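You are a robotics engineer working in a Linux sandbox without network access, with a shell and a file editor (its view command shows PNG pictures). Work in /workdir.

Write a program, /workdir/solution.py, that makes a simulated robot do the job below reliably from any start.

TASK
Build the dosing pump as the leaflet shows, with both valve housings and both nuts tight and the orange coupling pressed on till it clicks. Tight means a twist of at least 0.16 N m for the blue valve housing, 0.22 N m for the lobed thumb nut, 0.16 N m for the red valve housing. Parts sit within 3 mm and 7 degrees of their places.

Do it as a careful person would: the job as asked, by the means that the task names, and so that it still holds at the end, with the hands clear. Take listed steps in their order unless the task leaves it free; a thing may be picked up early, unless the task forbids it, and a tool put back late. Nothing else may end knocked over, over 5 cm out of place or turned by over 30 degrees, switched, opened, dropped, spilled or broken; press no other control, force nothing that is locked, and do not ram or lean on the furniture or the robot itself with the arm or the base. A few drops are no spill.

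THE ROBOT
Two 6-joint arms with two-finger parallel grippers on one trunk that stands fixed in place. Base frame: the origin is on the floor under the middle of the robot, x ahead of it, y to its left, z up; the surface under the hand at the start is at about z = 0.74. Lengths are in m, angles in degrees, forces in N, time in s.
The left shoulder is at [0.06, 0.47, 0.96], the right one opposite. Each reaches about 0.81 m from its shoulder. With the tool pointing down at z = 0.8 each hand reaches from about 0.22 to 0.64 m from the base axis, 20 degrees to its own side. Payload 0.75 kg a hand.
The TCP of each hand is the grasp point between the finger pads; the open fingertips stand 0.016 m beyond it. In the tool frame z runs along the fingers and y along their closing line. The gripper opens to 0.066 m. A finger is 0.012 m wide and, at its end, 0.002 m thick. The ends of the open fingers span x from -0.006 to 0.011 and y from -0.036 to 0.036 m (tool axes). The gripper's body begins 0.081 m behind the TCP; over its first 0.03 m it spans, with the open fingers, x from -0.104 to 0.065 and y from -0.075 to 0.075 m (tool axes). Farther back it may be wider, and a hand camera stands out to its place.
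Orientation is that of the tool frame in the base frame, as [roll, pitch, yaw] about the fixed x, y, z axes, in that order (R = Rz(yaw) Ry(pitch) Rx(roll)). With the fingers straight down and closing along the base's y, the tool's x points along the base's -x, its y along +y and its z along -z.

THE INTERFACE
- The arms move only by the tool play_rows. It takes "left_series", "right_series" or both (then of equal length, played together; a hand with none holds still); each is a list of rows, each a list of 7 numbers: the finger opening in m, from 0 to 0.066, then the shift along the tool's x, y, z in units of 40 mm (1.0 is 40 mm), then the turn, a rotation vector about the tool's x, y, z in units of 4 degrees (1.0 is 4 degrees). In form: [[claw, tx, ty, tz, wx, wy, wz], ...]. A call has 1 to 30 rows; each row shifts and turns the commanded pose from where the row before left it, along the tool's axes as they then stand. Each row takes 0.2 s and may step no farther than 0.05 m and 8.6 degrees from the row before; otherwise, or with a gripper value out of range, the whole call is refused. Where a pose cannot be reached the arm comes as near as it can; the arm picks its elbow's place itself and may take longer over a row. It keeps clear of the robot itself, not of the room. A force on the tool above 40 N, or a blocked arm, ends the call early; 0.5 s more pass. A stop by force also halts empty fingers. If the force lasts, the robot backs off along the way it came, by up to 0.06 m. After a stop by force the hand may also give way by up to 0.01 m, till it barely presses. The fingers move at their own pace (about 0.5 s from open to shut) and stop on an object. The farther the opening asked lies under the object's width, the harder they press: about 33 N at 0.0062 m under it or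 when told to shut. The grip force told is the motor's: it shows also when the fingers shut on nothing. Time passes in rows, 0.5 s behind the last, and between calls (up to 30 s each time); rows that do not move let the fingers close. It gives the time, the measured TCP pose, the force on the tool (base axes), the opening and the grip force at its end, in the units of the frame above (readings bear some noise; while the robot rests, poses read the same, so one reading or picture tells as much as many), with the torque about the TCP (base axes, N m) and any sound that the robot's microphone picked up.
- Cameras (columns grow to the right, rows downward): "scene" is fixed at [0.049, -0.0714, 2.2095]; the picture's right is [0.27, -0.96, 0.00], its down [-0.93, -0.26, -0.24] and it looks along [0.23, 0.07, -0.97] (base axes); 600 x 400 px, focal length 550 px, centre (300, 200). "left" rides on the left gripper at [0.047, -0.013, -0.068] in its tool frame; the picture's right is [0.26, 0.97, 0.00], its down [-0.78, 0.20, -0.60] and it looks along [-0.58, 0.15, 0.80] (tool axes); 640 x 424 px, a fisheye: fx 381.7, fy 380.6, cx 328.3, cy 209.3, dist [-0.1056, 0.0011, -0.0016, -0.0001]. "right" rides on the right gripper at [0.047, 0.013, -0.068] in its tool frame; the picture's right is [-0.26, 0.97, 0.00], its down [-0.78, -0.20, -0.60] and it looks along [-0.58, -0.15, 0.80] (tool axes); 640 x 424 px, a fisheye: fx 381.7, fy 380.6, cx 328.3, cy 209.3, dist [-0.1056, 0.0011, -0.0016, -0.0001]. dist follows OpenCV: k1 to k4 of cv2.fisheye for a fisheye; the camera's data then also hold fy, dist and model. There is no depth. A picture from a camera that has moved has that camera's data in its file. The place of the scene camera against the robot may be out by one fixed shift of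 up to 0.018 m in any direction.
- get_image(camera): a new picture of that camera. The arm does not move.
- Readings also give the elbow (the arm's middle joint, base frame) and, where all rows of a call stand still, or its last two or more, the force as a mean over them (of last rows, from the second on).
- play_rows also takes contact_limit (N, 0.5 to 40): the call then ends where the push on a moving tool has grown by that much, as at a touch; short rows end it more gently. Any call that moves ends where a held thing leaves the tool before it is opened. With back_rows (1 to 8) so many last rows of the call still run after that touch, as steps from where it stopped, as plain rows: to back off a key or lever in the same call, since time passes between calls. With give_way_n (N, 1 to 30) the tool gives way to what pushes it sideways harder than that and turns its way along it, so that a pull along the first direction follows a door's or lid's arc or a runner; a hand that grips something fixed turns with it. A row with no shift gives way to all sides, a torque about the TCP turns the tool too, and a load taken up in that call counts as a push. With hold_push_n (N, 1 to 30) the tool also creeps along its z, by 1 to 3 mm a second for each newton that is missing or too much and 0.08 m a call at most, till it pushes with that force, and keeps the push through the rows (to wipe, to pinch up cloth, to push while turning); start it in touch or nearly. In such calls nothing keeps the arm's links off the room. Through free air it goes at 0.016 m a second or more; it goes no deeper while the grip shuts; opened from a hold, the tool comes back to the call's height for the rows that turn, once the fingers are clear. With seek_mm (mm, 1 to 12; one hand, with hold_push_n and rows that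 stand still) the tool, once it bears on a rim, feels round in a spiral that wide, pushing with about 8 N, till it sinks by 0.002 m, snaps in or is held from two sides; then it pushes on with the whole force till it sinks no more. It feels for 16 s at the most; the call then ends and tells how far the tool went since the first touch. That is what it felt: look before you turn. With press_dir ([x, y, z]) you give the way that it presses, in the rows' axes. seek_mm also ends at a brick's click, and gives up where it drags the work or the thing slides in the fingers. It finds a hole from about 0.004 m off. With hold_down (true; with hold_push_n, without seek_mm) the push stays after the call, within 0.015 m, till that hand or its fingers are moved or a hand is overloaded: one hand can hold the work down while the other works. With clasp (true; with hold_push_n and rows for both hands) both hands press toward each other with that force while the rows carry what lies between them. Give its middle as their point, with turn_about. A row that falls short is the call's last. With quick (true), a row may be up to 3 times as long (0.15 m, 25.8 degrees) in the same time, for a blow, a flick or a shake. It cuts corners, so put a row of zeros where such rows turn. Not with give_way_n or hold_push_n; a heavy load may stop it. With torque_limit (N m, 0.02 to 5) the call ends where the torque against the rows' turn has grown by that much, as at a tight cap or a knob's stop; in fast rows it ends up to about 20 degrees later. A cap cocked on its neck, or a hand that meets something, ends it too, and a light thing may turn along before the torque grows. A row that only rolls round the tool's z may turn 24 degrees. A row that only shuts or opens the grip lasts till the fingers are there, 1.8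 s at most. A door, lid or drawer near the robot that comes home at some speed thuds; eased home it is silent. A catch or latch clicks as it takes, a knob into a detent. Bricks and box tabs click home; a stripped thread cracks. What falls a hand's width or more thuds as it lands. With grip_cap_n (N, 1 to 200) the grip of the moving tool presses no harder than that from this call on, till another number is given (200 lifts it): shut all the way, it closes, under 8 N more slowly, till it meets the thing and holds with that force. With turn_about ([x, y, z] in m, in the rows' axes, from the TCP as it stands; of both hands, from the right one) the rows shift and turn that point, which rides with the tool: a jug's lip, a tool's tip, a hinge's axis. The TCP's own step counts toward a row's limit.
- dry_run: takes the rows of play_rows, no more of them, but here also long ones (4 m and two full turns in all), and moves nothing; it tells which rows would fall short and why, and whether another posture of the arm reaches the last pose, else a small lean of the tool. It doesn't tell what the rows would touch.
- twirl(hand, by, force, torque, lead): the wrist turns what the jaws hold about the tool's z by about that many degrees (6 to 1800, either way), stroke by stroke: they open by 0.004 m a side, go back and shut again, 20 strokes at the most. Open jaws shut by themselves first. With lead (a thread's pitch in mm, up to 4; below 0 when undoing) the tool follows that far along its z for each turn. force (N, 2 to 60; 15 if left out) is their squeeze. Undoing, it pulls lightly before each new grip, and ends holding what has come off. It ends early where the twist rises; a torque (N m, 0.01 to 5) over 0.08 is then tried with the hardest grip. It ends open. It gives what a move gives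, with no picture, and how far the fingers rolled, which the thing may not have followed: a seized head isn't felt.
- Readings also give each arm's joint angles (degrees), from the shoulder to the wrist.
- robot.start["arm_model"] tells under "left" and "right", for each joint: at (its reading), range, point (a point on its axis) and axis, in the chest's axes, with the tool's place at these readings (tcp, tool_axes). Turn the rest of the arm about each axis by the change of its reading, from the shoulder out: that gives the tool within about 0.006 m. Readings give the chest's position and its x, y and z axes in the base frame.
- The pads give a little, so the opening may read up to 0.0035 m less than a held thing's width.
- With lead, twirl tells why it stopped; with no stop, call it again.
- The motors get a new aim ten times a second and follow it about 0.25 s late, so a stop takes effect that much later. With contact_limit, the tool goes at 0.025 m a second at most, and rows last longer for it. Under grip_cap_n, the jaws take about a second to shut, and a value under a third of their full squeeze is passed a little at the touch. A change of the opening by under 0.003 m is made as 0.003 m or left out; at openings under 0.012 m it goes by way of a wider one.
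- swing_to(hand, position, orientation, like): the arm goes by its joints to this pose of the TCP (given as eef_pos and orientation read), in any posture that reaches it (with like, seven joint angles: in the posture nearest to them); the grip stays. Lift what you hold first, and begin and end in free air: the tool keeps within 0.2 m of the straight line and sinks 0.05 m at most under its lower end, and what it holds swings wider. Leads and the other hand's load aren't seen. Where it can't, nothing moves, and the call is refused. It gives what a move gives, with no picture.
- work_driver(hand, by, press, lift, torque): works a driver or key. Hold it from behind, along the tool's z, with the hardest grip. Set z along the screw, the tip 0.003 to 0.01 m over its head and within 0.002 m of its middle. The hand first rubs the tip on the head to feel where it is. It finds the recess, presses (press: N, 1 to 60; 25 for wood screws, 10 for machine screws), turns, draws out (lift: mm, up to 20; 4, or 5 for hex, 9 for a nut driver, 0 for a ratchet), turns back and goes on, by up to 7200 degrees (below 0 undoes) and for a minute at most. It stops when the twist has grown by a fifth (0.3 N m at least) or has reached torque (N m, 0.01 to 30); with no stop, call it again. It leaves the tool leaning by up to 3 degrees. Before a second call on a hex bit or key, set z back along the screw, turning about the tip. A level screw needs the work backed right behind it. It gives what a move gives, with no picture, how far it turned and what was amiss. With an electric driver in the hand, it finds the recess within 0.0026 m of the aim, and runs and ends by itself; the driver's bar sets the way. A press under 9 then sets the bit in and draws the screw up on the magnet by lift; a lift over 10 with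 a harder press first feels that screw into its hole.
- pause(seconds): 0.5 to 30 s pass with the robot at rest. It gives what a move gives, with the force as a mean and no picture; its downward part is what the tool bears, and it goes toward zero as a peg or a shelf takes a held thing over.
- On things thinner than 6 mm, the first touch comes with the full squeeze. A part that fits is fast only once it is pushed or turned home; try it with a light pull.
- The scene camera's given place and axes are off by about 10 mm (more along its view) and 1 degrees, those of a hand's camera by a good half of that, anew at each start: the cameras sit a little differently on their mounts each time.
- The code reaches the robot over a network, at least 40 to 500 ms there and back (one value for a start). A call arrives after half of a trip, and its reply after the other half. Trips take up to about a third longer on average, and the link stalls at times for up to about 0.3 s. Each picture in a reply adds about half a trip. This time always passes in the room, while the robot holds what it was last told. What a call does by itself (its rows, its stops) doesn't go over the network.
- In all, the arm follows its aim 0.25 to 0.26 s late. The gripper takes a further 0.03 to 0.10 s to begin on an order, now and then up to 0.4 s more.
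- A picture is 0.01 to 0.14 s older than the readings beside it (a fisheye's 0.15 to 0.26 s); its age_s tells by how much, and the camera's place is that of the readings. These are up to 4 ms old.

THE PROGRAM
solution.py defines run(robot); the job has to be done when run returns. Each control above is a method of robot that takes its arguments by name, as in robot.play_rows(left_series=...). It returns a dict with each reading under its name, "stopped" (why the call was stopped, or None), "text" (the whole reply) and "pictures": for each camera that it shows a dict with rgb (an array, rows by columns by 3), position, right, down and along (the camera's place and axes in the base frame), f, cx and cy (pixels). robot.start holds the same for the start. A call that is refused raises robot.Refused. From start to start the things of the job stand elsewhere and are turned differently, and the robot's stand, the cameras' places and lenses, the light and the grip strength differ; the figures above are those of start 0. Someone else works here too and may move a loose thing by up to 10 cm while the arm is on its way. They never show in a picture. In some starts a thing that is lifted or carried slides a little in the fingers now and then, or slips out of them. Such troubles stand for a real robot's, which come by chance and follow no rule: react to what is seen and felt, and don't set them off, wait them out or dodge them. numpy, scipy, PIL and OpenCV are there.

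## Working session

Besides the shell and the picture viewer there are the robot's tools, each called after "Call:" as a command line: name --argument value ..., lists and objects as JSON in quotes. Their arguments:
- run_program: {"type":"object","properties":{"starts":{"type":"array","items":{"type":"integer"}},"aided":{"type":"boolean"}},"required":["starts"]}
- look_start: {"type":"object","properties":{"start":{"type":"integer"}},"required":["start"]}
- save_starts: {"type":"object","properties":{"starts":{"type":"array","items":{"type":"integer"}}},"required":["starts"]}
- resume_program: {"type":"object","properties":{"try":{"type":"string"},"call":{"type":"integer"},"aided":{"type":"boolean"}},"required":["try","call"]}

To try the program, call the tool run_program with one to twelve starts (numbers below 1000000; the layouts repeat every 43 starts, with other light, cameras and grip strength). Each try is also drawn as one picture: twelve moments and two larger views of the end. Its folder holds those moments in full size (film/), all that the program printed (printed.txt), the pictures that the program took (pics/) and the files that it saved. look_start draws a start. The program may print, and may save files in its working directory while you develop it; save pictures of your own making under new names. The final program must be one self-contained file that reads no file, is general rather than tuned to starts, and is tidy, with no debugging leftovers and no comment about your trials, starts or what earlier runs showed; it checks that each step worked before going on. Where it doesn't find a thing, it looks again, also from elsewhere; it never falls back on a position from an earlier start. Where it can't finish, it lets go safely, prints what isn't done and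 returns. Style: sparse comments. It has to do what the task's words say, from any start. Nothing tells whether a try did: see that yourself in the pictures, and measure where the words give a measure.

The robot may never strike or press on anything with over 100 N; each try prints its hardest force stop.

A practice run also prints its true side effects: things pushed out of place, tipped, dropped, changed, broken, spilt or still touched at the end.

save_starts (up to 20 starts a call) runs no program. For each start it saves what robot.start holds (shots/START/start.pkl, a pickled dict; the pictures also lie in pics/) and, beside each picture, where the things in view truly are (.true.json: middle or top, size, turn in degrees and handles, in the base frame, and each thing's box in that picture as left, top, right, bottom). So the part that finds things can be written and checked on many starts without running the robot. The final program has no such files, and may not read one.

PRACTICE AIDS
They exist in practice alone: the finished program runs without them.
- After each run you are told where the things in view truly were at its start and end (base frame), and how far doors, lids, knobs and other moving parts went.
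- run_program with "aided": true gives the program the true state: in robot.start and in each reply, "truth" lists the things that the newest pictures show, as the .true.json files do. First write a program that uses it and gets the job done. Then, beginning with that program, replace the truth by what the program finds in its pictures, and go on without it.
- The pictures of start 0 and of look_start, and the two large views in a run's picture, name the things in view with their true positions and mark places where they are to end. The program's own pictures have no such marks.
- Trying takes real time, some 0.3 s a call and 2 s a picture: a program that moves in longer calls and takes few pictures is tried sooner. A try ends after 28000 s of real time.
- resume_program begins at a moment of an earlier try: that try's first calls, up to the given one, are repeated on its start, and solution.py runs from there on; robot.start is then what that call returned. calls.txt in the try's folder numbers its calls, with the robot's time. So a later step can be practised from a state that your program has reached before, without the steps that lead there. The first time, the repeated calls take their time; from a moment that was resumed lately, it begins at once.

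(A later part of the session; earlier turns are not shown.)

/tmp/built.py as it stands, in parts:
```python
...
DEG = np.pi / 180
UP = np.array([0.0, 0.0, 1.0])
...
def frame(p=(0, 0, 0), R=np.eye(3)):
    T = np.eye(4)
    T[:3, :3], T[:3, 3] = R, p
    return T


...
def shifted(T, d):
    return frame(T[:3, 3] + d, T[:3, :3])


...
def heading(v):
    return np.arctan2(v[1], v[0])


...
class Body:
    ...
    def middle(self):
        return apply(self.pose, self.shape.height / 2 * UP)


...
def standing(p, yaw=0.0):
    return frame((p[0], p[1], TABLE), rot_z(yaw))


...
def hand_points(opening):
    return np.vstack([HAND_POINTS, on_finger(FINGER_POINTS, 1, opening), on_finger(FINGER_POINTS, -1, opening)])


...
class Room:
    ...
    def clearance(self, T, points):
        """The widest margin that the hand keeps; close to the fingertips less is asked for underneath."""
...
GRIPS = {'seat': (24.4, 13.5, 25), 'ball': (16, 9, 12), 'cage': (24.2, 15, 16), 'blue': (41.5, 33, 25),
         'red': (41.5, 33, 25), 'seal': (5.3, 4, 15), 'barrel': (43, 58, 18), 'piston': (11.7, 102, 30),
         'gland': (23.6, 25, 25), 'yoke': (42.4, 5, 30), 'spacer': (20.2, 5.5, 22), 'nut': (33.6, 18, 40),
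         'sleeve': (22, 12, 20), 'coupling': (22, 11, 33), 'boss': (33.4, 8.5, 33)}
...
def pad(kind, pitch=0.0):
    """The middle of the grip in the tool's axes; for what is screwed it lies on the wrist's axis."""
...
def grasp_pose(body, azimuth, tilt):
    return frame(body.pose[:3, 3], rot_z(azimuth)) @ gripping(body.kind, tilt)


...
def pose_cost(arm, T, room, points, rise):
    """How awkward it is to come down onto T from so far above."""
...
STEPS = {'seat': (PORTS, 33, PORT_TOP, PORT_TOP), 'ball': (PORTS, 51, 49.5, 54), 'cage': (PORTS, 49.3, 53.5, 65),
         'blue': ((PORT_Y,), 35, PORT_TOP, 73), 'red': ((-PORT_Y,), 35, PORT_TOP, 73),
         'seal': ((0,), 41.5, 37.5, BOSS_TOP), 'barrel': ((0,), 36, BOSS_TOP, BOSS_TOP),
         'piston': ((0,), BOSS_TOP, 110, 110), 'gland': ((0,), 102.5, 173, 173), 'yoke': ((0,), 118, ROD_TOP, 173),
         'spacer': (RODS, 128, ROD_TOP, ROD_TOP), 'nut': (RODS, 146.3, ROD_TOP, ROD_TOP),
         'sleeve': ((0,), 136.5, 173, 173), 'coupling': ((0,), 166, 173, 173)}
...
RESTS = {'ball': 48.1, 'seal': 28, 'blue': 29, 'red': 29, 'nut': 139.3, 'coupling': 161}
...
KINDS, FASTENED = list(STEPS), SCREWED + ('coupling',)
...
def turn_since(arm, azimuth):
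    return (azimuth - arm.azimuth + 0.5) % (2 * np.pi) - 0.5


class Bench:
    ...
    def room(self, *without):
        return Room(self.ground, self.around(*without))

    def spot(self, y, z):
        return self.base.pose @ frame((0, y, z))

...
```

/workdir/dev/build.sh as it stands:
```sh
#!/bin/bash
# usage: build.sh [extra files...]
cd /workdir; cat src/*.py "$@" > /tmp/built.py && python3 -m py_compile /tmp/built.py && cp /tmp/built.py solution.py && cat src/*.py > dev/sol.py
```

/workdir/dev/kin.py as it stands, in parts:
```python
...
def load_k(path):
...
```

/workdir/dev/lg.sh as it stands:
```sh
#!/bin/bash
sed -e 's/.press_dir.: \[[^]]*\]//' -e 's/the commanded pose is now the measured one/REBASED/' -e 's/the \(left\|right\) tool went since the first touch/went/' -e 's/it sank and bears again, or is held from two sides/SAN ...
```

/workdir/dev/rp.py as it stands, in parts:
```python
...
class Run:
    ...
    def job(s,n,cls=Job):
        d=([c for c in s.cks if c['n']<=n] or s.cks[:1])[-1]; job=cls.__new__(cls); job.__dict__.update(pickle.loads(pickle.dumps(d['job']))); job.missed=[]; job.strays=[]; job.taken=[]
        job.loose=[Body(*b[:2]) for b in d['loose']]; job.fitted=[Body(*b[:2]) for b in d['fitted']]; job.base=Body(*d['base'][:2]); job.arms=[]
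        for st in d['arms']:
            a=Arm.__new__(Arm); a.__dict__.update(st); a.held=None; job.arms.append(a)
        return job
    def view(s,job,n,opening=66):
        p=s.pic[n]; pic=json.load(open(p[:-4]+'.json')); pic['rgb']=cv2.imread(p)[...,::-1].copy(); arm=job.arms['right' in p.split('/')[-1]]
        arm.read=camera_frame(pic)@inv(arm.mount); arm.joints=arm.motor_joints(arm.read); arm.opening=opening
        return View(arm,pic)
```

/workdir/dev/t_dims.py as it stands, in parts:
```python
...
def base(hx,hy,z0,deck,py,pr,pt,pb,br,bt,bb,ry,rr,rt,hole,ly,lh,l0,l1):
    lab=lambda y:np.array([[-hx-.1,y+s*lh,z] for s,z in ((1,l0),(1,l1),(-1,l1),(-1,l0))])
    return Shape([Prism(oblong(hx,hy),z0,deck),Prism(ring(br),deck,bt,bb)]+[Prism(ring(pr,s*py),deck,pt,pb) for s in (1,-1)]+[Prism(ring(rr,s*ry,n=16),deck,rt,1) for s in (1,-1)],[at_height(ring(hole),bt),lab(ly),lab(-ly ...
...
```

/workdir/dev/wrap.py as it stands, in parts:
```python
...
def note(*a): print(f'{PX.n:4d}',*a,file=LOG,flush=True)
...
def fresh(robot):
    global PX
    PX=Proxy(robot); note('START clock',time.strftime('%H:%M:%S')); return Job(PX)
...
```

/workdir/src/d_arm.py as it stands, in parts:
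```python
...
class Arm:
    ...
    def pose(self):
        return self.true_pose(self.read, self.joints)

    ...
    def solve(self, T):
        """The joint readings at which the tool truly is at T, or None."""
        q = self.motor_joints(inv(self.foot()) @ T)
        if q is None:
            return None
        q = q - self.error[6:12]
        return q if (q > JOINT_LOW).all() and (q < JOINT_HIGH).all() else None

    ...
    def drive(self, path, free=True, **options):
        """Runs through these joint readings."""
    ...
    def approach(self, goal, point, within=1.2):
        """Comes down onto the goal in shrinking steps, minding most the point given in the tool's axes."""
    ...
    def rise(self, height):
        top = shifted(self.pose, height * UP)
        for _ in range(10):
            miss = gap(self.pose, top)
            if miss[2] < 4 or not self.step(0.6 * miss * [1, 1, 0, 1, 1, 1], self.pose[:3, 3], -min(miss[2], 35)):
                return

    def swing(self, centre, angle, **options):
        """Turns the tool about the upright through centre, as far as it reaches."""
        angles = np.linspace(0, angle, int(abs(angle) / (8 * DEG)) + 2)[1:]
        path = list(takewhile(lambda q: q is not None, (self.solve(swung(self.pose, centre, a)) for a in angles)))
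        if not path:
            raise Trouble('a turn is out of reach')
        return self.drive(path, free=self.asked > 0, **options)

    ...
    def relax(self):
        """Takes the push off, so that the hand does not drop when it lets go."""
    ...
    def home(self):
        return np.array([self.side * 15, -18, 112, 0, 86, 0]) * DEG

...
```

```bash
cd /workdir; dev/lg.sh 041_start57 170 | awk '$1>=290'| grep -v "base support" | grep -v TRUTH | cut -c1-150; dev/lg.sh 041_start47 170 | awk '$1>=935 && $1<=975 || $1>=1170 && $1<1215'| grep -v "base support" | grep -v TRUTH | cut -c1-150
```

```text
 291   gauge blue support 0.71 [0.1 0.  0.1] z 34.7 own 0.98
 293   strokes left 7.2 -39.4591272806681 94.99999999999999
 297   approach 4 [ 0.6 -0.7  0.7 -0.3 -0.1 -0.1]
 299   stroke 87 [-14.2  11.    4.3] [-0.12 -0.25  0.05] 40.8
 309   approach 7 [-0.2  0.6 -0.6 -0.   0.   0.3]
 311   stroke 87 [-14.4  13.6   5. ] [0.12 0.   0.06] 40.8
 320   approach 6 [ 1.4 -0.1 -0.6  0.1  0.1  0.2]
 322   stroke 87 [-15.5  14.4   4.7] [-0.11  0.04  0.04] 41.0
 334   approach 9 [-0.1 -1.4  3.1  0.1  0.2 -0. ]
 336   stroke 95 [-3.4  4.   8.8] [0.35 0.27 0.04] 41.0
 348   approach 9 [-0.2 -0.3  0.5  0.5  0.5 -0.1]
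 350   stroke 87 [-8.9  7.5 -0.6] [0.2  0.   0.11] 40.8
 359   approach 6 [-0.6  1.1 -0.   0.5  0.5 -0. ]
 361   stroke 95 [-8.7  8.4 -2.8] [ 0.3  -0.01  0.07] 40.8
 369   approach 5 [-0.1  0.5 -0.5  0.6  0.7  0.1]
 371   stroke 95 [-4.6  4.5 -1.4] [-0.24 -0.33  0.06] 40.8
 373 TROUBLE a turn is out of reach
 373 TROUBLE no way to get at the blue housing
 373 TROUBLE no way to get at the blue housing
 373 TROUBLE no way to get at the blue housing
 373 TROUBLE no way to get at the blue housing
 937   approach True 9 off [0.5 0.9 4.9] tilt [-0.3  0.1  0.5] F [ 4.5  3.4 -0.4] t 1356.9
 938   press off [ 0.6  0.9 -0.2] tilt [0.1 0.1 0.3] F [6.9 6.6 4.6] t 1358.5
 939   hold 32.3 n 144 support 0.86 fav 0.24 [-0.1 -0.   0.1] [ 0.  -0.3 -0. ] est lean 0.5 foot [479.9  43.9 886.5]
 940   stroke 60 [-5.3 -7.6  6. ] [0.03 0.22 0.04] 32.3
 945   gauge nut support 0.61 [-0.6 -0.2  0.3] z 146.4 own 0.87
 949   strokes left 14.4 24.57518092542544 140.0
 953   approach 4 [ 0.6  1.1 -0.2 -0.8 -0.6 -0.5]
 955   stroke 130 [-10.    9.7   3.6] [-0.03  0.09  0.06] 32.6
 964   approach 6 [ 0.4  0.9 -9.2  0.3 -0.  -0.2]
 968   gauge nut support 0.29 [-0.3  0.4 -0.8] z 144.9 own 0.85
 968 TROUBLE the fingers did not get round the nut
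 970   strokes left 14.4 24.648081021934193 140.0
1170   tighten 38.8 [10.8  9.5  0. ] [0.08 0.19 0.23] 32.6
1171   tighten 41.8 [10.   9.  -0.2] [0.11 0.19 0.27] 32.6
1172   tighten 44.8 [11.1  9.5 -0.1] [0.03 0.28 0.24] 32.6
1173   tighten 47.9 [7.4 6.8 0.1] [0.12 0.19 0.25] 32.6
1174   tighten 50.9 [5.6 5.5 0.4] [0.19 0.13 0.25] 32.6
1175   tighten 53.8 [11.7  9.8  0.1] [0.04 0.25 0.24] 32.6
1176   tighten 56.7 [ 7.9  5.9 -0.1] [0.23 0.15 0.22] 32.6
1177   tighten 59.6 [ 8.6  7.  -0.7] [-0.07  0.11  0.21] 32.6
1178   tighten 62.5 [3.6 2.7 0.6] [0.3  0.03 0.16] 32.6
1179   tighten 65.2 [ 3.1  2.9 -0.4] [ 0.33 -0.08  0.2 ] 32.6
1180   tighten 68.2 [ 8.6  6.2 -0.4] [0.07 0.26 0.28] 32.6
1181   tighten 71.0 [ 9.   7.6 -0.9] [0.05 0.17 0.26] 32.6
1182   tighten 73.8 [-3.6 -5.8  1.9] [0.16 0.25 0.26] 32.6
1183   tighten 77.0 [-1.1 -1.3  5.8] [0.13 0.3  0.26] 32.6
1184   tighten 80.0 [-5.9 -6.7  3.4] [0.23 0.12 0.23] 32.6
1185   tighten 83.0 [-5.2 -6.9  0.9] [0.29 0.08 0.22] 32.6
1186   tighten 86.0 [-6.8 -6.   0.7] [0.33 0.04 0.27] 32.6
1187   tighten 89.0 [-6.1 -6.3  2.2] [0.32 0.11 0.26] 32.6
1188   tighten 91.8 [-6.3 -6.2  0.9] [0.43 0.09 0.31] 32.6
1189   tighten 94.7 [-6.4 -7.1  0.7] [0.39 0.09 0.33] 32.6
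1190   tighten 97.6 [-6.3 -7.7  1.2] [0.33 0.07 0.29] 32.6
1191   tighten 100.6 [-6.1 -8.   2. ] [0.46 0.09 0.3 ] 32.6
1192   tighten 103.2 [-6.5 -7.7  0.8] [0.34 0.06 0.33] 32.6
1193   tighten 105.6 [-6.9 -8.6  0.4] [0.38 0.08 0.28] 32.6
1194   tighten 108.2 [-7.1 -8.   1.7] [0.33 0.12 0.3 ] 32.6
1195   tighten 110.6 [-4.2 -6.1  2.1] [0.18 0.1  0.32] 32.6
1196   tighten 113.3 [-5.3 -8.4  0. ] [0.38 0.09 0.31] 32.6
1197   tighten 116.1 [-6.3 -7.9  0.3] [0.43 0.08 0.36] 32.6
1198   tighten 118.9 [ -7.  -10.1   0.6] [0.51 0.06 0.35] 32.6
1199   tighten 121.7 [ -7.6 -10.2  -0.5] [0.62 0.13 0.38] 32.6
1200   tighten 124.2 [ -9.4 -12.3   0.6] [0.48 0.04 0.32] 32.6
1201   tighten 126.8 [ -9.3 -12.7   0.7] [0.5  0.03 0.33] 32.6
1202   tighten 129.0 [ -9.2 -11.2   0.1] [ 0.39 -0.06  0.38] 32.6
1203   tighten 131.5 [ -7.5 -11.5   0.9] [0.44 0.05 0.4 ] 32.8
1203 TROUBLE a turn is out of reach
1211   strokes left 7.2 9.551878809490509 115.0
```

```bash
cd /workdir/runs/041_start51; ls | grep -v "^o_" ; sed -n '905,914p;1370,1373p' calls.txt | cut -c1-420
```

```text
calls.txt
ck_ball.pkl
ck_barrel.pkl
ck_blue.pkl
ck_cage.pkl
ck_gland.pkl
ck_piston.pkl
ck_red.pkl
ck_seal.pkl
ck_seat.pkl
ck_spacer.pkl
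ck_survey.pkl
ck_yoke.pkl
film
film.png
log.txt
pics
printed.txt
solution.py
truth.jsonl
905 1292.7 s play_rows
906 1293.7 s play_rows
907 1298.2 s play_rows
908 1298.6 s get_image
909 1300.9 s play_rows
910 1301.9 s play_rows
911 1302.8 s play_rows
912 1303.6 s play_rows
913 1304.4 s play_rows
914 1305.2 s play_rows
1370 2022.2 s play_rows
1371 2023.4 s play_rows
1372 2024.6 s play_rows
1373 2025.8 s play_rows
```

```bash
cd /workdir/dev; cat > t_tmp.py <<'E'
from rp import *
for name,lo,hi in [('041_start51',860,918),('041_start51',1265,1445),('041_start57',290,380),('041_start47',945,970),('041_start50',1000,1080)]:
    r=Run(name); job=r.job(lo); print(name,job.base.pose[:3,3].round())
    for n in sorted(r.pic):
        if lo<=n<=hi:
            v=r.view(job,n); print('  ',n,v.arm.name,(v.joints/DEG).round(),v.tool[:3,3].round(1),'az %.0f tilt %.0f'%(v.arm.azimuth/DEG,v.arm.tilt/DEG))
E
python3 t_tmp.py; grep -h "strokes" ../runs/041_start*/log.txt | awk '{print $3,$4,int($6)}' | sort | uniq -c | sort -rn | head -20
```

```text
041_start51 [483.  -2. 741.]
   865 right [ 41.  46.  47.  13.  78. -51.] [482.3 -49.5 918.8] az 88 tilt 15
   870 right [ 50.  55.  23. -13.  99.  72.] [476.7 -52.9 951.1] az -27 tilt 15
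   873 right [ 40.  50.  32.  15.  92. -66.] [481.4 -52.9 952.2] az 105 tilt 15
   884 right [ 40.  53.  36.  16.  87. -77.] [481.1 -47.3 899.2] az 115 tilt 15
   897 right [ 40.  50.  42.  16.  84. -79.] [478.5 -52.1 901.2] az 116 tilt 15
   908 right [ 40.  50.  43.  16.  83. -79.] [478.8 -53.  899.7] az 115 tilt 15
   916 right [ 40.  48.  34.  16.  90. -75.] [480.9 -53.2 966.1] az 114 tilt 16
041_start51 [483.  -2. 741.]
   1270 right [ 42.  57.  27.   9.  94. -60.] [480.6 -47.4 903.1] az 101 tilt 8
   1310 left [-49.  61.  16.  11. 102. -66.] [478.2  44.6 928.7] az 20 tilt 14
   1321 left [-48.  53.  29.   9.  94. -59.] [481.6  47.9 940.3] az 12 tilt 14
   1327 right [ 43.  56.  25.   7.  97. -53.] [477.3 -53.5 930. ] az 95 tilt 5
   1386 left [-49.  62.  14.  11. 102. -65.] [481.3  46.  924.8] az 20 tilt 14
   1399 left [-48.  51.  31.   9.  93. -55.] [479.3  47.  951.4] az 8 tilt 14
   1405 right [ 43.  60.  16.   7. 101. -53.] [483.1 -51.2 926.6] az 95 tilt 6
   1431 right [ 43.  58.  16.   7. 104. -52.] [474.4 -56.5 950.8] az 95 tilt 6
   1436 left [-49.  61.  16.  11. 102. -65.] [481.7  46.9 925.3] az 20 tilt 14
   1443 left [-48.  58.  17.  10. 102. -66.] [478.4  48.9 954.3] az 20 tilt 14
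041_start57 [484. -51. 741.]
   291 left [-38.  69.  13. -20. 100.  91.] [489.1  53.8 869.4] az -131 tilt 21
   294 left [-45.  55.  45.   2.  77.  -6.] [483.   56.4 838.6] az -39 tilt 5
   303 left [-45.  56.  47.   2.  71.  -6.] [488.   51.4 815.1] az -39 tilt 7
   315 left [-45.  56.  47.   2.  71.  -6.] [489.1  51.  814.2] az -39 tilt 8
   326 left [-45.  56.  48.   2.  70.  -6.] [488.5  49.3 811.8] az -39 tilt 8
   340 left [-45.  56.  48.   2.  70.  -6.] [487.4  51.7 811.9] az -39 tilt 8
   354 left [-45.  55.  47.   2.  71.  -5.] [488.8  50.7 820.8] az -40 tilt 8
   365 left [-45.  55.  48.   2.  70.  -6.] [490.4  50.6 821.1] az -39 tilt 9
041_start47 [480.  -3. 741.]
   945 right [ 54.  56.  25. -12.  77.  40.] [474.3  39.7 951.6] az 19 tilt 29
   950 left [-51.  53.  30.  15.  91. -64.] [478.4  47.  934.8] az 15 tilt 14
   959 left [-51.  57.  28.  16.  91. -74.] [477.1  43.5 904.3] az 24 tilt 14
   968 left [-51.  57.  19.  16.  98. -73.] [475.6  44.5 953.3] az 25 tilt 14
041_start50 [459. -27. 741.]
   1004 left [-52.  53.  34.  14.  88. -70.] [460.3  20.2 912.3] az 12 tilt 15
   1014 left [-52.  54.  33.  13.  88. -69.] [460.2  21.4 909.3] az 12 tilt 15
   1023 left [-52.  54.  34.  14.  88. -69.] [459.4  20.1 911.1] az 12 tilt 15
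   1033 left [-52.  53.  34.  13.  88. -69.] [460.4  22.6 917.4] az 12 tilt 15
   1042 left [-52.  52.  28.  13.  93. -67.] [458.6  21.3 955.5] az 11 tilt 15
   1045 left [-52.  51.  31.  12.  90. -58.] [459.4  21.4 947.2] az 2 tilt 15
   1056 left [-52.  52.  35.  14.  87. -69.] [460.7  22.8 917.6] az 12 tilt 15
   1065 left [-52.  52.  37.  13.  86. -70.] [459.7  22.2 910.1] az 13 tilt 15
   1075 left [-52.  51.  29.  13.  92. -68.] [458.6  21.7 962.7] az 12 tilt 16
   1078 left [-52.  58.  17.  13.  99. -66.] [460.6  18.7 953.5] az 12 tilt 15
     10 right 0.0 239
      7 right 7.2 100
      6 left 14.4 130
      6 left 0.0 239
      5 right 14.4 140
      4 right 14.4 130
      4 left 7.2 105
      4 left 14.4 140
      3 right 7.2 105
      3 left 7.2 99
      3 left 14.4 119
      2 right 7.2 119
      2 right 7.2 110
      2 left 7.2 110
      2 left 21.6 100
      1 right 21.6 99
      1 right 14.4 119
      1 left 7.2 94
      1 left 7.2 119
      1 left 7.2 115
```

```bash
cd /workdir/dev; cat > exp8.py <<'E'
def run(robot):
    job=fresh(robot)
    old=Arm.command
    def command(s,aims,**k):
        q0,l0=s.joints,s.lag; p0=s.pose; r=old(s,aims,**k)
        note('     cmd',len(aims),'lag',(l0/DEG).round(2),'add',((aims[-1]-q0-l0)/DEG).round(2),'moved',((s.joints-q0)/DEG).round(2),'dz %.1f'%(s.pose[2,3]-p0[2,3]),'q',(s.joints/DEG).round()[1:3],'F',s.force)
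        return r
    Arm.command=command
    for arm in job.arms: arm.drive([arm.home()])
    for arm in job.arms:
        for x,tilt,half in ((480,14.4,60),(525,28.8,55)):
            body=Body('nut',frame((x,arm.side*47,895)))
            mid=heading(body.middle-arm.shoulder); start=mid+half*DEG
            goal=grasp_pose(body,start,tilt*DEG)
            arm.drive([arm.solve(shifted(grasp_pose(body,mid,tilt*DEG),40*UP)),arm.solve(shifted(grasp_pose(body,start,tilt*DEG),15*UP))],rest=1)
            note('CASE',arm.name,x,tilt,(arm.joints/DEG).round())
            for k in range(4):
                ok=arm.approach(goal,pad('nut'),1.4); note('APPROACH',ok,*arm.trace); arm.trace=[]
                with suppress(Trouble):
                    arm.swing(body.middle,-2*half*DEG,rest=2)
                    if k%2: arm.relax()
                    arm.swing(body.middle,turn_since(arm,start))
        arm.rise(30); arm.drive([arm.home()])
E
cd ..; echo $(( $(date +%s)+20*60 )) > dev/deadline; dev/build.sh dev/wrap.py dev/exp8.py
```

```text
(no output)
```

Call:
run_program --starts '[51,0]' --aided true

```text
start 51: the program ran to its end; ended at 215 s after 105 calls; force stops 0; side effects: none; picture: runs/042_start51/film.png
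truly, at the start (base frame, m): valve seat middle [0.346, 0.186, 0.75], turned 133.0 degrees; valve ball middle [0.419, 0.109, 0.748], turned 97.0 degrees; ball cage middle [0.709, 0.269, 0.751], turned -106.0 degrees; brass spacer middle [0.443, -0.422, 0.745], turned 43.0 degrees; valve seat middle [0.633, 0.378, 0.75], turned 2.0 degrees; valve ball middle [0.49, 0.371, 0.748], turned 58.0 degrees; ball cage middle [0.404, 0.361, 0.751], turned 39.0 degrees; brass spacer middle [0.543, 0.097, 0.745], turned 83.0 degrees; barrel seal middle [0.522, 0.205, 0.744], turned 165.0 degrees; pump barrel middle [0.491, 0.477, 0.777], turned 176.0 degrees; pump piston middle [0.423, -0.517, 0.805], turned 88.0 degrees; rod gland middle [0.527, -0.431, 0.757], turned -129.0 degrees; pump yoke middle [0.388, -0.215, 0.745], turned -45.0 degrees; stroke sleeve middle [0.313, -0.454, 0.751], turned -139.0 degrees; blue valve housing middle [0.308, 0.284, 0.765], turned -139.0 degrees; lobed thumb nut middle [0.589, -0.352, 0.752], turned -72.0 degrees
truly, at the end (base frame, m): valve seat middle [0.346, 0.186, 0.75], turned 133.0 degrees; valve ball middle [0.419, 0.109, 0.748], turned 97.0 degrees; ball cage middle [0.709, 0.269, 0.751], turned -106.0 degrees; brass spacer middle [0.443, -0.422, 0.745], turned 43.0 degrees; valve seat middle [0.633, 0.378, 0.75], turned 2.0 degrees; valve ball middle [0.49, 0.371, 0.748], turned 58.0 degrees; ball cage middle [0.404, 0.361, 0.751], turned 39.0 degrees; brass spacer middle [0.543, 0.097, 0.745], turned 83.0 degrees; barrel seal middle [0.522, 0.205, 0.744], turned 165.0 degrees; pump barrel middle [0.491, 0.477, 0.777], turned 176.0 degrees; pump piston middle [0.423, -0.517, 0.805], turned 88.0 degrees; rod gland middle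 [0.527, -0.431, 0.757], turned -129.0 degrees; pump yoke middle [0.388, -0.215, 0.745], turned -45.0 degrees; stroke sleeve middle [0.313, -0.454, 0.751], turned -139.0 degrees; blue valve housing middle [0.308, 0.284, 0.765], turned -139.0 degrees; lobed thumb nut middle [0.589, -0.352, 0.752], turned -72.0 degrees

start 0: the program ran to its end; ended at 211 s after 81 calls; force stops 0; side effects: none; picture: runs/042_start0/film.png
truly, at the start (base frame, m): valve seat middle [0.314, -0.034, 0.75], turned -112.0 degrees; ball cage middle [0.251, -0.158, 0.751], turned 132.0 degrees; brass spacer middle [0.586, -0.173, 0.745], turned 118.0 degrees; valve seat middle [0.463, 0.46, 0.75], turned 104.0 degrees; valve ball middle [0.328, -0.109, 0.748], turned 100.0 degrees; ball cage middle [0.594, 0.192, 0.751], turned -46.0 degrees; brass spacer middle [0.267, -0.231, 0.745], turned -31.0 degrees; barrel seal middle [0.598, 0.082, 0.744], turned -136.0 degrees; pump barrel middle [0.355, 0.393, 0.777], turned -92.0 degrees; pump piston middle [0.57, -0.07, 0.805], turned 78.0 degrees; rod gland middle [0.466, -0.273, 0.757], turned 128.0 degrees; pump yoke middle [0.287, -0.443, 0.745], turned 44.0 degrees; stroke sleeve middle [0.399, -0.301, 0.751], turned 3.0 degrees; blue valve housing middle [0.427, 0.316, 0.765], turned 36.0 degrees; lobed thumb nut middle [0.438, -0.411, 0.752], turned 111.0 degrees; red valve housing middle [0.463, 0.238, 0.761], turned 49.0 degrees
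truly, at the end (base frame, m): valve seat middle [0.314, -0.034, 0.75], turned -112.0 degrees; ball cage middle [0.251, -0.158, 0.751], turned 132.0 degrees; brass spacer middle [0.586, -0.173, 0.745], turned 118.0 degrees; valve seat middle [0.463, 0.46, 0.75], turned 104.0 degrees; valve ball middle [0.328, -0.109, 0.748], turned 100.0 degrees; ball cage middle [0.594, 0.192, 0.751], turned -46.0 degrees; brass spacer middle [0.267, -0.231, 0.745], turned -31.0 degrees; barrel seal middle [0.598, 0.082, 0.744], turned -136.0 degrees; pump barrel middle [0.355, 0.393, 0.777], turned -92.0 degrees; pump piston middle [0.57, -0.07, 0.805], turned 78.0 degrees; rod gland middle [0.466, -0.273, 0.757], turned 128.0 degrees; pump yoke middle [0.287, -0.443, 0.745], turned 44.0 degrees; stroke sleeve middle [0.399, -0.301, 0.751], turned 3.0 degrees; blue valve housing middle [0.427, 0.316, 0.765], turned 36.0 degrees; lobed thumb nut middle [0.438, -0.411, 0.752], turned 111.0 degrees; red valve housing middle [0.463, 0.238, 0.761], turned 49.0 degrees
```

```bash
cd /workdir; sed 's/  */ /g; s/\[ /[/g' runs/042_start51/log.txt | cut -c1-200 | head -64; grep -h APPROACH runs/042_start0/log.txt | sed 's/  */ /g; s/\[ /[/g' | cut -c1-250
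```

```text
 0 START clock 16:09:12
 1 cmd 1 lag [0. 0. 0. 0. 0. 0.] add [55.73 -26.03 30.8 -0.04 -5.81 40.66] moved [56.14 -24.98 30.6 -1.04 -5.66 41.31] dz -15.3 q [-18. 112.] F [4.7 1.3 1.9]
 2 cmd 1 lag [0. 0. 0. 0. 0. 0.] add [15.02 -23.79 7.18 0.03 14.47 29.92] moved [14.64 -22.8 6.77 -0.07 14.07 29.43] dz 92.0 q [-18. 112.] F [4.3 -1.6 0.9]
 3 cmd 2 lag [0.12 -0.67 0.4 0. -0.2 0.15] add [-65.52 71.85 -82.45 14.07 5.26 -64.73] moved [-65.2 70.97 -80.99 14.84 4.54 -64.66] dz -113.7 q [53. 31.] F [-5. 6.9 -1. ]
 3 CASE left 480 14.4 [-50. 53. 31. 14. 90. -64.]
 4 cmd 1 lag [-0.12 1.21 -0.4 0.1 0.2 -0.15] add [-0.08 -2.08 -0. -0.59 -0.46 -0.13] moved [-0.12 0.26 -1. -0.14 0.31 -0.04] dz 2.5 q [54. 30.] F [2.1 -3.7 -0.3]
 5 cmd 1 lag [-0.12 -1.13 -0.4 -0.13 -0.26 -0.2 ] add [0.2 -0.18 1.29 -0.54 -0.67 0.06] moved [-0.03 -0.09 0.09 -0.62 -0. -0.12] dz 0.1 q [54. 30.] F [-0.6 -0.2 -0.1]
 6 cmd 1 lag [0.11 -1.22 0.52 -0.1 -0.26 -0.02] add [0.06 -0.16 0.85 -0.08 -0.68 -0.04] moved [0.11 -0.14 1.94 -0.27 -1.43 0.09] dz -9.1 q [53. 32.] F [8.7 -9. 1.1]
 7 cmd 1 lag [0.12 -1.21 0.4 0.09 -0.2 -0.15] add [-0. 2.38 -3.15 -0.01 2.41 0.65] moved [0.03 0.11 -1.17 0.03 1.1 0.36] dz 5.0 q [53. 31.] F [-3.5 3.4 -1.4]
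 8 cmd 1 lag [0.09 1.21 -0.4 0.05 0.2 0.15] add [-0.03 0.24 -1.56 -0.02 1.18 0.22] moved [0. 0.21 -2.24 -0.02 1.71 0.26] dz 9.6 q [54. 29.] F [-6.2 7.7 -1.7]
 9 cmd 1 lag [0.06 1.21 -0.4 0.05 0.2 0.15] add [-0.06 -2.46 2.42 0.09 -1.81 -0.63] moved [0.01 -0.16 0.82 -0.01 -0.87 -0.14] dz -2.6 q [54. 30.] F [6. -6.3 0.8]
 10 cmd 1 lag [-0.01 -1.21 0.4 0.13 -0.2 -0.2 ] add [-0.05 -0.27 1.39 0.09 -1.07 -0.41] moved [0. -0.11 1.04 -0. -0.91 -0.2 ] dz -4.3 q [53. 31.] F [7.3 -8.3 0.4]
 11 cmd 1 lag [-0.06 -1.21 0.4 0.13 -0.2 -0.15] add [-0.04 -0.1 0.61 0.09 -0.43 -0.28] moved [-0.02 0.08 0.51 -0.01 -0.29 -0.54] dz -3.2 q [54. 31.] F [7.2 -7.4 1.1]
 11 APPROACH True [-1.9 -3.8 -1.8 -1.5 -0.2 -0.3] [-0.9 -0.9 -4.3 -1.1 0. -0.4] [0.3 0.3 -4.3 -0.7 -0.5 -0.3] [0.7 -0.3 4.8 -0.9 -0.9 0. ] [0.5 -0.7 -9.8 -0.7 -0.8 -0. ] [-0.1 -0. -7.2 -0.5 -0.7 0. ] 
 12 cmd 15 lag [-0.09 -1.39 0.4 0.13 -0.2 0.11] add [8.98 -0.11 4.34 -25.17 -3.67 128.23] moved [8.78 -2.42 5.14 -24.91 -4.17 128.06] dz -3.0 q [51. 36.] F [-8.1 6.8 -2.3]
 13 cmd 15 lag [0.12 1.21 -0.4 -0.1 0.2 0.15] add [-8.97 1.44 -2.76 25. 2.47 -128.27] moved [-8.77 1.13 -2.09 25.02 2.13 -128.06] dz -0.2 q [52. 34.] F [-6.7 7.9 -1.8]
 13 APPROACH True [0.6 -1.3 3.5 -0.6 -0.6 0. ]
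 14 cmd 15 lag [-0.12 1.21 -0.4 0.1 0.2 -0.15] add [9.11 -0.88 1.69 -25.45 -1.99 129.12] moved [8.99 -0.62 1.26 -25.51 -1.76 128.9 ] dz 0.2 q [52. 36.] F [-9.7 7.6 -1.5]
 15 cmd 1 lag [0.12 1.21 -0.4 -0.1 0.2 0.15] add [-0. -0.61 0. -0. -0. 0. ] moved [-0.02 -0.11 0.06 0.03 0.02 -0.01] dz 0.4 q [51. 36.] F [-6.4 3.9 -2.7]
 16 cmd 16 lag [0.12 0.6 -0.4 -0.1 0.2 0.15] add [-9.26 0.88 -0.53 25.83 1.26 -129.35] moved [-9.09 0.65 -1.29 25.57 1.76 -128.89] dz 0.2 q [52. 34.] F [-7.1 9.7 -1.4]
 17 cmd 1 lag [-0.12 1.21 -0.4 0.1 0.2 -0.15] add [0.08 -2.05 0.09 -0.01 -0.45 -0.16] moved [0.01 0.06 0.23 0.2 -0.58 -0.7 ] dz -1.3 q [52. 34.] F [6.9 -8.4 1.3]
 17 APPROACH True [1.3 -0.7 2.7 -0.6 -0.5 0.1] [0.2 -0. 3.9 -0.3 0. -0.5]
 18 cmd 15 lag [-0.05 -0.91 -0.52 -0.11 0.26 0.2 ] add [9.28 0.77 2.64 -26.11 -2.04 129.2 ] moved [9.2 -1.7 3.2 -26.3 -2.3 129.3] dz 0.3 q [50. 38.] F [-8.7 6.9 -1.5]
 19 cmd 15 lag [0.12 1.21 -0.4 -0.1 0.2 0.15] add [-9.67 1.11 -2.14 26.72 1.61 -129.52] moved [-9.42 1.32 -2.44 26.66 1.76 -128.9 ] dz -0.4 q [52. 35.] F [-6.9 8.7 -1.3]
 20 cmd 1 lag [-0.12 1.21 -0.4 0.1 0.2 -0.15] add [-0. 0.16 -2.23 -0.04 1.96 0.61] moved [-0.08 0.38 -1.96 0.04 2.04 0. ] dz 6.7 q [52. 33.] F [-6. 7.7 -2.9]
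 21 cmd 1 lag [-0.12 1.21 -0.4 0.02 0.2 0.2 ] add [0.31 -2.09 0.69 -0.42 -0.69 0.17] moved [0.02 -0.21 0.36 -0.09 -0.5 0.28] dz -0.2 q [52. 34.] F [7.5 -8. -0.3]
 22 cmd 1 lag [0.16 -1.21 -0.07 -0.13 0.01 0.15] add [0.22 -0.07 0.69 -0.33 -0.6 -0.26] moved [0.17 0.11 -0.18 -0.16 -0.03 -0.11] dz -0.2 q [52. 33.] F [6. -8.6 0.9]
 23 cmd 1 lag [0.12 -1.38 0.52 -0.13 -0.26 0. ] add [0.11 -0.06 0.42 -0.23 -0.39 -0.05] moved [0.21 0. 0.23 -0.49 -0.33 -0.03] dz -1.6 q [52. 34.] F [6.7 -8.8 1.5]
 23 APPROACH True [0.6 0.5 4. -0.6 0.3 0.3] [1.9 -0.5 -2.7 -0.8 0.1 -0.2] [1.6 0.5 -2.5 -0.6 0.1 0.2] [0.4 0.2 -2.3 -0.4 0.1 -0. ] [-0.2 0.1 -0.6 -0. -0.2 -0.1]
 24 cmd 15 lag [0.12 -1.45 0.4 0.13 -0.2 -0.02] add [8.93 2.09 0.28 -25.82 -0.34 128.72] moved [9. 0.55 -0.14 -25.97 -0.33 128.32] dz -4.6 q [53. 34.] F [-8.7 8.1 -2.1]
 25 cmd 1 lag [0.12 1.21 -0.4 -0.1 0.2 0.15] add [-0. -0.61 -0. -0. 0. 0. ] moved [-0. 0.05 0.23 0.12 -0.2 0.43] dz -1.5 q [53. 34.] F [5.2 -4.3 2.1]
 26 cmd 15 lag [0.12 0.6 -0.4 -0.1 0.2 0.15] add [-9.11 -1.18 3.35 25.98 -2.11 -129.39] moved [-9. -2.3 4.1 25.7 -2.5 -129. ] dz 1.4 q [50. 38.] F [-7.4 8.9 -1.2]
 27 cmd 2 lag [-0.12 1.21 -0.4 0.1 0.2 -0.15] add [-0.91 3.38 -6.33 13.08 -3.38 0.46] moved [-0.9 3.4 -6.1 13.3 -3.6 -0.2] dz 16.8 q [54. 32.] F [-7.8 8.7 -1.8]
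 27 CASE left 525 28.8 [-51. 54. 32. 26. 82. -65.]
 28 cmd 1 lag [-0.12 1.25 -0.4 0.1 0.2 -0.15] add [0.05 -2.37 2.44 -0.12 -1.74 -0.28] moved [0. -0.1 0.7 0. -0.5 -0.1] dz -2.8 q [54. 32.] F [6.4 -7. 0.3]
 29 cmd 1 lag [-0.07 -1.02 0.4 -0.02 -0.2 -0.2 ] add [0. -0.16 1.53 0. -1.25 -0.35] moved [-0.01 -0.28 2.03 -0.05 -1.47 -0.31] dz -8.3 q [53. 35.] F [7.3 -8.2 1.3]
 30 cmd 1 lag [-0.05 -1.25 0.4 0.04 -0.2 -0.15] add [0.01 -0.01 0.41 0.05 -0.46 -0.24] moved [0.01 0.08 1.17 0.05 -0.93 -0.09] dz -6.9 q [54. 36.] F [8.7 -9.8 1.1]
 31 cmd 1 lag [-0.06 -1.35 0.4 0.03 -0.2 -0.2 ] add [-0. 2.22 -2.44 -0.22 1.89 1.02] moved [-0.07 0.02 -1.15 -0.03 1.07 0.34] dz 5.6 q [54. 35.] F [-3.3 2.8 -1.1]
 32 cmd 1 lag [0.01 0.86 -0.4 -0.13 0.2 0.15] add [0.02 0.05 -0.96 -0.12 0.81 0.49] moved [0.02 0.01 -1.39 -0.15 0.91 0.46] dz 7.3 q [54. 33.] F [-3.8 4.5 -1. ]
 33 cmd 1 lag [0.01 0.89 -0.4 -0.1 0.2 0.15] add [0.03 -1.86 1.68 0.2 -1.2 -0.78] moved [-0. -0.12 1.44 0.08 -1.01 -0.49] dz -6.5 q [53. 35.] F [7.3 -7.2 0.5]
 34 cmd 1 lag [0.05 -1.25 0.4 0.03 -0.2 -0.15] add [0.04 -0. 0.36 0.08 -0.49 -0.38] moved [0.03 0.1 -0.86 -0.08 0.17 0.1 ] dz 3.8 q [54. 34.] F [-4. 4.7 -2.3]
 35 cmd 1 lag [0.06 -1.35 -0.4 0.13 -0.26 -0.2 ] add [0.01 -0.06 1.3 0.13 -0.49 -0.41] moved [-0.02 -0.06 1.17 0.33 -0.49 -0.64] dz -5.5 q [53. 35.] F [0.1 -0.6 -1.9]
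 35 APPROACH True [-0.1 -0.5 -13.8 0.1 0.2 -0.6] [-0.1 -0.5 -11. 0.1 0.1 -0.3] [0.4 -0.4 -2.6 -0.1 -0.1 0. ] [1.1 -0.6 4.3 -0.4 -0.3 0.4] [0.6 0.1 -8.6 -0.1 -0.1 0.2] [1. -0.3 -2.1 -0.3 -0.3 0.2] [-0.
 36 cmd 14 lag [0.08 -1.35 0.4 -0.07 -0.2 0.04] add [16.69 2.33 -0.29 -52.08 -0.38 131.23] moved [16.71 0.28 1.06 -52.01 -1.11 130.93] dz -9.1 q [54. 36.] F [-9.7 6.2 -0.9]
 37 cmd 14 lag [0.12 1.25 -0.4 -0.1 0.2 0.15] add [-16.83 -1.21 2.33 51.73 -1.69 -132.33] moved [-16.64 -1.31 2.66 51.62 -2. -132.03] dz -0.6 q [52. 39.] F [-4.1 6.5 0.6]
 38 cmd 1 lag [-0.12 1.25 -0.4 0.1 0.2 -0.15] add [-0. -2.31 -2.56 -0.37 2.42 1.35] moved [-0.03 0.28 -3.64 -0.13 3.19 1.6 ] dz 16.4 q [53. 35.] F [-1.3 2.8 -2.8]
 39 cmd 1 lag [-0.09 -1.34 -0.4 -0.13 0.2 0.15] add [0. 0. 1.39 0.41 -1.09 -0.64] moved [0. -0.11 0.81 -0.02 -0.63 -0.26] dz -3.4 q [53. 36.] F [4.3 -5.1 0.4]
 40 cmd 1 lag [-0.09 -1.25 0.4 0.13 -0.2 -0.15] add [0.06 0. 0.35 0.24 -0.56 -0.25] moved [-0.01 -0.21 1.46 0.4 -1.15 -0.56] dz -4.9 q [52. 37.] F [5.1 -8.8 0.1]
 40 APPROACH True [1.5 0.4 9.3 0.6 -0.2 0.2] [1.3 0.1 -7.1 0.3 -0.1 0.2] [1.8 -0.1 -3.7 0.3 -0.1 0.2] [1.1 -0.6 1.2 0.2 0. 0.3]
 41 cmd 14 lag [-0.03 -1.25 0.4 -0.03 -0.2 0.16] add [16.94 4.06 -3.8 -52.22 2.31 131.62] moved [16.94 1.67 -2.9 -52.55 1.33 131.59] dz -0.7 q [54. 34.] F [-4.6 2. -0.9]
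 42 cmd 1 lag [0.12 1.25 -0.4 -0.1 0.2 0.15] add [-0. -0.63 0. -0. -0. 0. ] moved [0.03 -0. -0.07 0.02 0.03 0.07] dz 0.4 q [54. 34.] F [5.6 -1.9 2.2]
 43 cmd 14 lag [0.12 0.62 -0.4 -0.1 0.2 0.15] add [-17.29 -1.77 4.58 53.42 -2.04 -132.74] moved [-17.25 -2.01 4.03 53.48 -1.51 -132.33] dz -0.7 q [52. 38.] F [-6.4 10. -0.6]
 44 cmd 1 lag [-0.12 1.25 -0.4 0.1 0.2 -0.15] add [0.25 0. 0.01 -0.41 -0.86 0.03] moved [-0.01 0.03 -0.06 -0.09 -0.42 -0.24] dz 0.2 q [52. 38.] F [-7.4 7.6 0.1]
 45 cmd 1 lag [0.14 1.22 -0.33 -0.13 -0.2 0.11] add [0.15 0. -0. -0.24 -0.36 0.17] moved [0.2 0.04 -0.06 -0.32 -0.46 -0.01] dz -0.3 q [52. 38.] F [-4.9 6.4 -1.1]
 45 APPROACH True [2.4 -2.3 2.1 -0.6 0.5 0.1] [1.8 -0.6 1.9 -0.1 0.7 0.1] [0.1 -0.1 2.2 0.5 0.7 0. ]
 46 cmd 14 lag [0.12 1.18 -0.27 -0.1 -0.2 0.2 ] add [16.98 1.75 -3.35 -53.44 2.88 132.55] moved [17.09 1.29 -2.51 -53.45 2.09 132.68] dz 0.3 q [53. 36.] F [-10. 6.5 -1.5]
 47 cmd 14 lag [0.12 1.25 -0.4 -0.1 0.2 0.15] add [-17.47 -1.45 2.78 53.82 -2.08 -133.19] moved [-17.31 -1.4 2.71 53.61 -2.34 -132.42] dz 0.0 q [52. 38.] F [-6.5 8.7 -1.5]
 48 cmd 1 lag [-0.12 1.25 -0.4 0.1 0.2 -0.15] add [0.25 -0. -0. -0.19 0.06 -0.03] moved [-0.07 0.27 -0.5 0.09 0.46 -0.24] dz -0.1 q [52. 38.] F [1.2 -1. 1.6]
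 49 cmd 1 lag [0.16 1.25 0.1 -0.13 -0.2 0.07] add [0.18 -0. -0.01 -0.15 0.04 0.21] moved [0.35 -0.07 0.17 -0.34 -0.13 -0.01] dz -0.7 q [52. 38.] F [-1.7 1.5 0.8]
 49 APPROACH True [1.1 1.6 1.9 0.3 0.9 0.6] [1.4 1.7 2. 0.2 0.9 0.2] [-0.2 -0.4 2.7 0.5 0.6 -0.1]
 50 cmd 14 lag [0.12 1.32 -0.08 0.06 -0.04 0.2 ] add [16.86 1.67 -3.65 -53.38 2.68 132.35] moved [16.83 1.39 -2.97 -53.36 2.2 132.28] dz 2.4 q [54. 35.] F [-6.1 4. -0.3]
 51 cmd 1 lag [0.12 1.25 -0.4 -0.1 0.2 0.15] add [-0. -0.63 0. 0. 0. 0. ] moved [0.02 -0.11 -0.17 -0.07 0.25 0.04] dz 1.7 q [53. 35.] F [-8.1 6. -1.3]
 52 cmd 14 lag [0.12 0.62 -0.4 -0.1 0.2 0.15] add [-17.16 -0.43 2.02 53.85 -1.7 -132.24] moved [-16.93 -1.16 2.38 53.49 -1.84 -131.69] dz -1.2 q [52. 37.] F [-7.5 8. -2. ]
 53 cmd 1 lag [-0.12 1.25 -0.4 0.1 0.2 -0.15] add [-0. -2.2 -5.56 -0.64 4.94 2.7 ] moved [-0.19 0.66 -7.81 -0.12 6.08 2.45] dz 35.5 q [53. 30.] F [5.5 -6.2 2.1]
 5 APPROACH True [-1.4 -3.2 -0.3 -1.7 -0.2 -0.2] [-1.6 -0.2 -2.7 -0.9 -0.1 -0.1] [0.8 0.5 3.2 -0.9 -0.9 -0.1]
 11 APPROACH True [0.1 2.7 5.3 -0.7 -0.5 -0.1] [1. 2.1 -2.3 -0.8 -0.4 -0.3] [2. 1.4 -5.9 -1. -0.7 0.1] [-0.3 1.2 -2.8 -0.8 -0.5 0.2] [-0.4 0.5 1.8 -0.7 -0.9 -0. ]
 14 APPROACH True [0.3 0.2 3.2 -0.4 -1.2 0.4]
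 16 APPROACH True [-1.4 -0.2 3.2 -1.1 -1.2 0.3]
 24 APPROACH True [0.5 0.2 -16.2 -0.3 -0.2 -0.6] [1.3 0.5 -3.2 -0.7 -0.6 -0.1] [0.4 1. -1.7 -0.2 -0.4 -0.3] [0.5 0.8 -1.7 -0.2 -0.4 -0.3] [0.7 0.1 0.7 -0.4 -0.5 -0.2]
 26 APPROACH True [1.4 0.2 1.6 -0.2 0.1 0.2]
 29 APPROACH True [1.2 -0.3 1.2 -0.5 0.4 0.1]
 32 APPROACH True [0.3 1.6 1. -0. 0.9 0.1] [0.8 0.7 1.6 -0.4 0.8 -0.1]
 40 APPROACH True [2.3 4. -0.8 1.7 -0.4 0.1] [-0.4 1.5 -2.3 0.7 -0. 0.1] [0.4 1.6 1.5 0.7 -0.2 0.1]
 42 APPROACH True [0. 1.1 2.8 0.2 -0. 0.4]
 47 APPROACH True [2.7 0.9 1.9 0.1 -0.7 -0.3] [-0.2 -0.6 -1.2 -0.4 -0.1 -0.3] [0.7 0.7 3.5 0. -0.5 -0. ]
 52 APPROACH True [1. 0.6 5.6 -0.1 -0.3 0. ] [1.5 0.9 -5.1 -0.1 -0.2 -0.3] [-1.2 0. -9.7 -0.3 0.4 0.1] [-0.3 0.8 1.4 0.1 -0.2 0.3]
 59 APPROACH True [0. -0.8 -14.3 -0.3 -0.1 -0.2] [-0.4 0.1 -6.9 0.1 -0.2 -0.3] [-0.5 0.3 -1.5 0.3 -0.2 -0.1] [-0.4 0.7 0.2 0.3 -0.3 -0.2]
 67 APPROACH True [-0.7 1.2 6.1 0.6 0.2 0.1] [-1.4 1.8 -7.2 0.4 0.4 0.1] [-0.3 1.2 -3.2 0.3 0. 0.2] [-0.8 0.8 -3. 0.1 0.2 0.3] [-0.4 0.2 -1.2 -0.1 0.2 -0. ] [0.9 0.5 2.6 -0. -0. -0. ]
 72 APPROACH True [2.5 -0.7 -0.2 0.1 -0.4 -0. ] [0.6 -1.2 -0.8 -0.3 0.1 -0.4] [-0.1 -1.2 0.1 -0.3 0.2 -0.4]
 76 APPROACH True [-0.6 -0.7 -0.8 -0.1 0.3 0.5] [-0.9 -1. -6.2 -0.5 0.5 -0.2] [-0.1 0.1 0. -0.1 -0. 0.1]
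```

```bash
cd /workdir/dev; cat > t_tmp.py <<'E'
from kin import *
job=load_k('sv1.pkl'); job.loose=[]
for a in job.arms: a.error*=0
for bx,by in ((430,-50),(480,0),(530,0),(530,-48)):
    job.base.pose=standing((bx,by)); job.fitted=[Body(k,job.spot(y,RESTS.get(k,STEPS[k][1]))) for k in KINDS[:KINDS.index('nut')+1] for y in STEPS[k][0]]
    for body in [b for b in job.fitted if b.kind in('nut','blue')][:2]:
        arm=job.arms[0 if body.middle[1]>0 else 1]; room=job.room(body); print(bx,by,body.kind,body.middle.round(),arm.name)
        az=heading(body.middle-arm.shoulder)+np.arange(90,-91,-10)*DEG
        for tilt in np.arange(7)*7.2*DEG:
            pts=hand_points(GRIPS[body.kind][0]+9); row=[]
            for a in az:
                T=grasp_pose(body,a,tilt); q=arm.solve(T); c=pose_cost(arm,T,room,pts,20)
                row.append('  . ' if q is None else '%3d%s'%(q[2]/DEG,' ' if c<12 else 'x' if room.clearance(T,pts)<3 else '?'))
            if any(r[-1]==' ' and r!='  . ' for r in row): print('  %2.0f'%(tilt/DEG),''.join(row))
E
python3 t_tmp.py
```

```text
430 -50 blue [430.  52. 794.] left
  14  54x 59x 63x 66x 69x 72x 74x 76x 77x 77x 77  76  74  72  69  66  63  59x 54x
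  22  53x 60x 66x 71x 75x 79x 82x 84x 85x 85  85  84  82  79  75  71  66  60  53x
  29  52x 60x 68x 74x 80x 84x 88x 91x 92  93  92  91  88  84  80  74  68  60  52 
  36  49x 60x 69x 77x 84x 89x 93x 97  99   .  99  97  93  89  84  77  69  60  49 
  43  47x 60x 70x 79x 87x 93x 98x102   .   .   . 102  98  93  87  79  70  60  47 
430 -50 nut [430.  -2. 891.] right
   7   .   .   .  23? 28  32  34  36  37  37  37  36  34  32  28  23?  .   .   . 
  14   .   .  29  37  43  47  50  52  54  54  54  52  50  47  43  37  29   .   . 
  22   .  21? 37  46  52  57  61  64  66  66  66x 64x 61  57  52  46  37  21?  . 
  29   .  26x 42  52  60  66  70  73  75  76x 75x 73x 70  66  60  52  42  26?  . 
  36   .  29x 46x 57  66  73  78  81  84x 84x 84x 81x 78  73  66  57  46  29   . 
  43   .  31x 50x 62x 71  78  84  88  91x 92x 91x 88x 84  78  71  62  50  31   . 
480 0 blue [480. 102. 794.] left
  14  54x 59x 63x 66x 69x 72x 74x 76x 76x 77x 76x 76  74  72  69  66  63  59  54x
  22  53x 60x 65x 71x 75x 79x 81x 84x 85x 85x 85  84  81  79  75  71  65  60  53 
  29  51x 60x 68x 74x 80x 84x 88x 91x 92x 93  92  91  88  84  80  74  68  60  51 
  36  49x 60x 69x 77x 83x 89x 93x 97x 99   .  99  97  93  89  83  77  69  60  49 
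  43  47x 60x 70x 79x 87x 93x 98x102   .   .   . 102  98  93  87  79  70  60  47 
480 0 nut [480.  48. 891.] left
   7   .   .   .  25? 30  33  36  37  38  39  38  37  36  33  30  25?  .   .   . 
  14   .   .  31  38  44  48  51  53  54  55  54  53  51  48  44  38  31   .   . 
  22   .  24x 38  47  53  58  62  65  66  67  66  65  62  58  53  47  38  24?  . 
  29   .  28x 43  53  61  66  71  74  76  77  76  74  71  66  61  53  43  28   . 
  36   .  31x 47  58  67  73  78  82  84  85  84  82  78  73  67  58  47  31   . 
  43   .  33x 50  62  72  79  85  89  91  92  91  89  85  79  72  62  50  33   . 
530 0 blue [530. 102. 794.] left
  14  26x 36x 42x 48x 52x 56x 58x 60x 62x 62x 62x 60  58  56  52  48  42  36  26x
  22   .  37x 47x 54x 60x 64x 68x 70x 72x 72x 72  70  68  64  60  54  47  37   . 
  29   .  38x 50x 59x 66x 71x 75x 78x 80x 81  80  78  75  71  66  59  50  38   . 
  36   .  39x 52x 62x 70x 77x 82x 85x 87  88  87  85  82  77  70  62  52  39   . 
  43   .  38x 54x 65x 74x 81x 87x 91x  .   .   .  91  87  81  74  65  54  38   . 
530 0 nut [530.  48. 891.] left
  14   .   .   .   .   .   .  20? 27? 30  31  30  27? 20?  .   .   .   .   .   . 
  22   .   .   .   .  27? 37  43  47  50  50  50  47  43  37  27?  .   .   .   . 
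  29   .   .   .  27? 41  50  56  60  62  63  62  60  56  50  41  27?  .   .   . 
  36   .   .   .  37  50  59  65  69  72  73  72  69  65  59  50  37   .   .   . 
  43   .   .   .  44  57  66  73  77  80  81  80  77  73  66  57  44   .   .   . 
530 -48 blue [530.  54. 794.] left
  14   .   .   .   .  30x 37x 41x 44x 46x 46x 46x 44  41  37  30   .   .   .   . 
  22   .   .   .  34x 43x 50x 54x 57x 59x 60x 59  57  54  50  43  34   .   .   . 
  29   .   .   .  42x 51x 58x 64x 67x 69x 70  69  67  64  58  51  42   .   .   . 
  36   .   .  31x 47x 58x 65x 71x 75x 78  78  78  75  71  65  58  47  31   .   . 
  43   .   .   .  51x 62x 71x 77x 82  84   .  84  82  77  71  62  51   .   .   . 
530 -48 nut [530.   0. 891.] left
  29   .   .   .   .   .  22? 36  42  46  47  46  42  36  22?  .   .   .   .   . 
  36   .   .   .   .  23? 41  50  56  59  60  59  56  50  41  23?  .   .   .   . 
  43   .   .   .   .  37  51  60  65  68  70  68  65  60  51  37   .   .   .   . 
```

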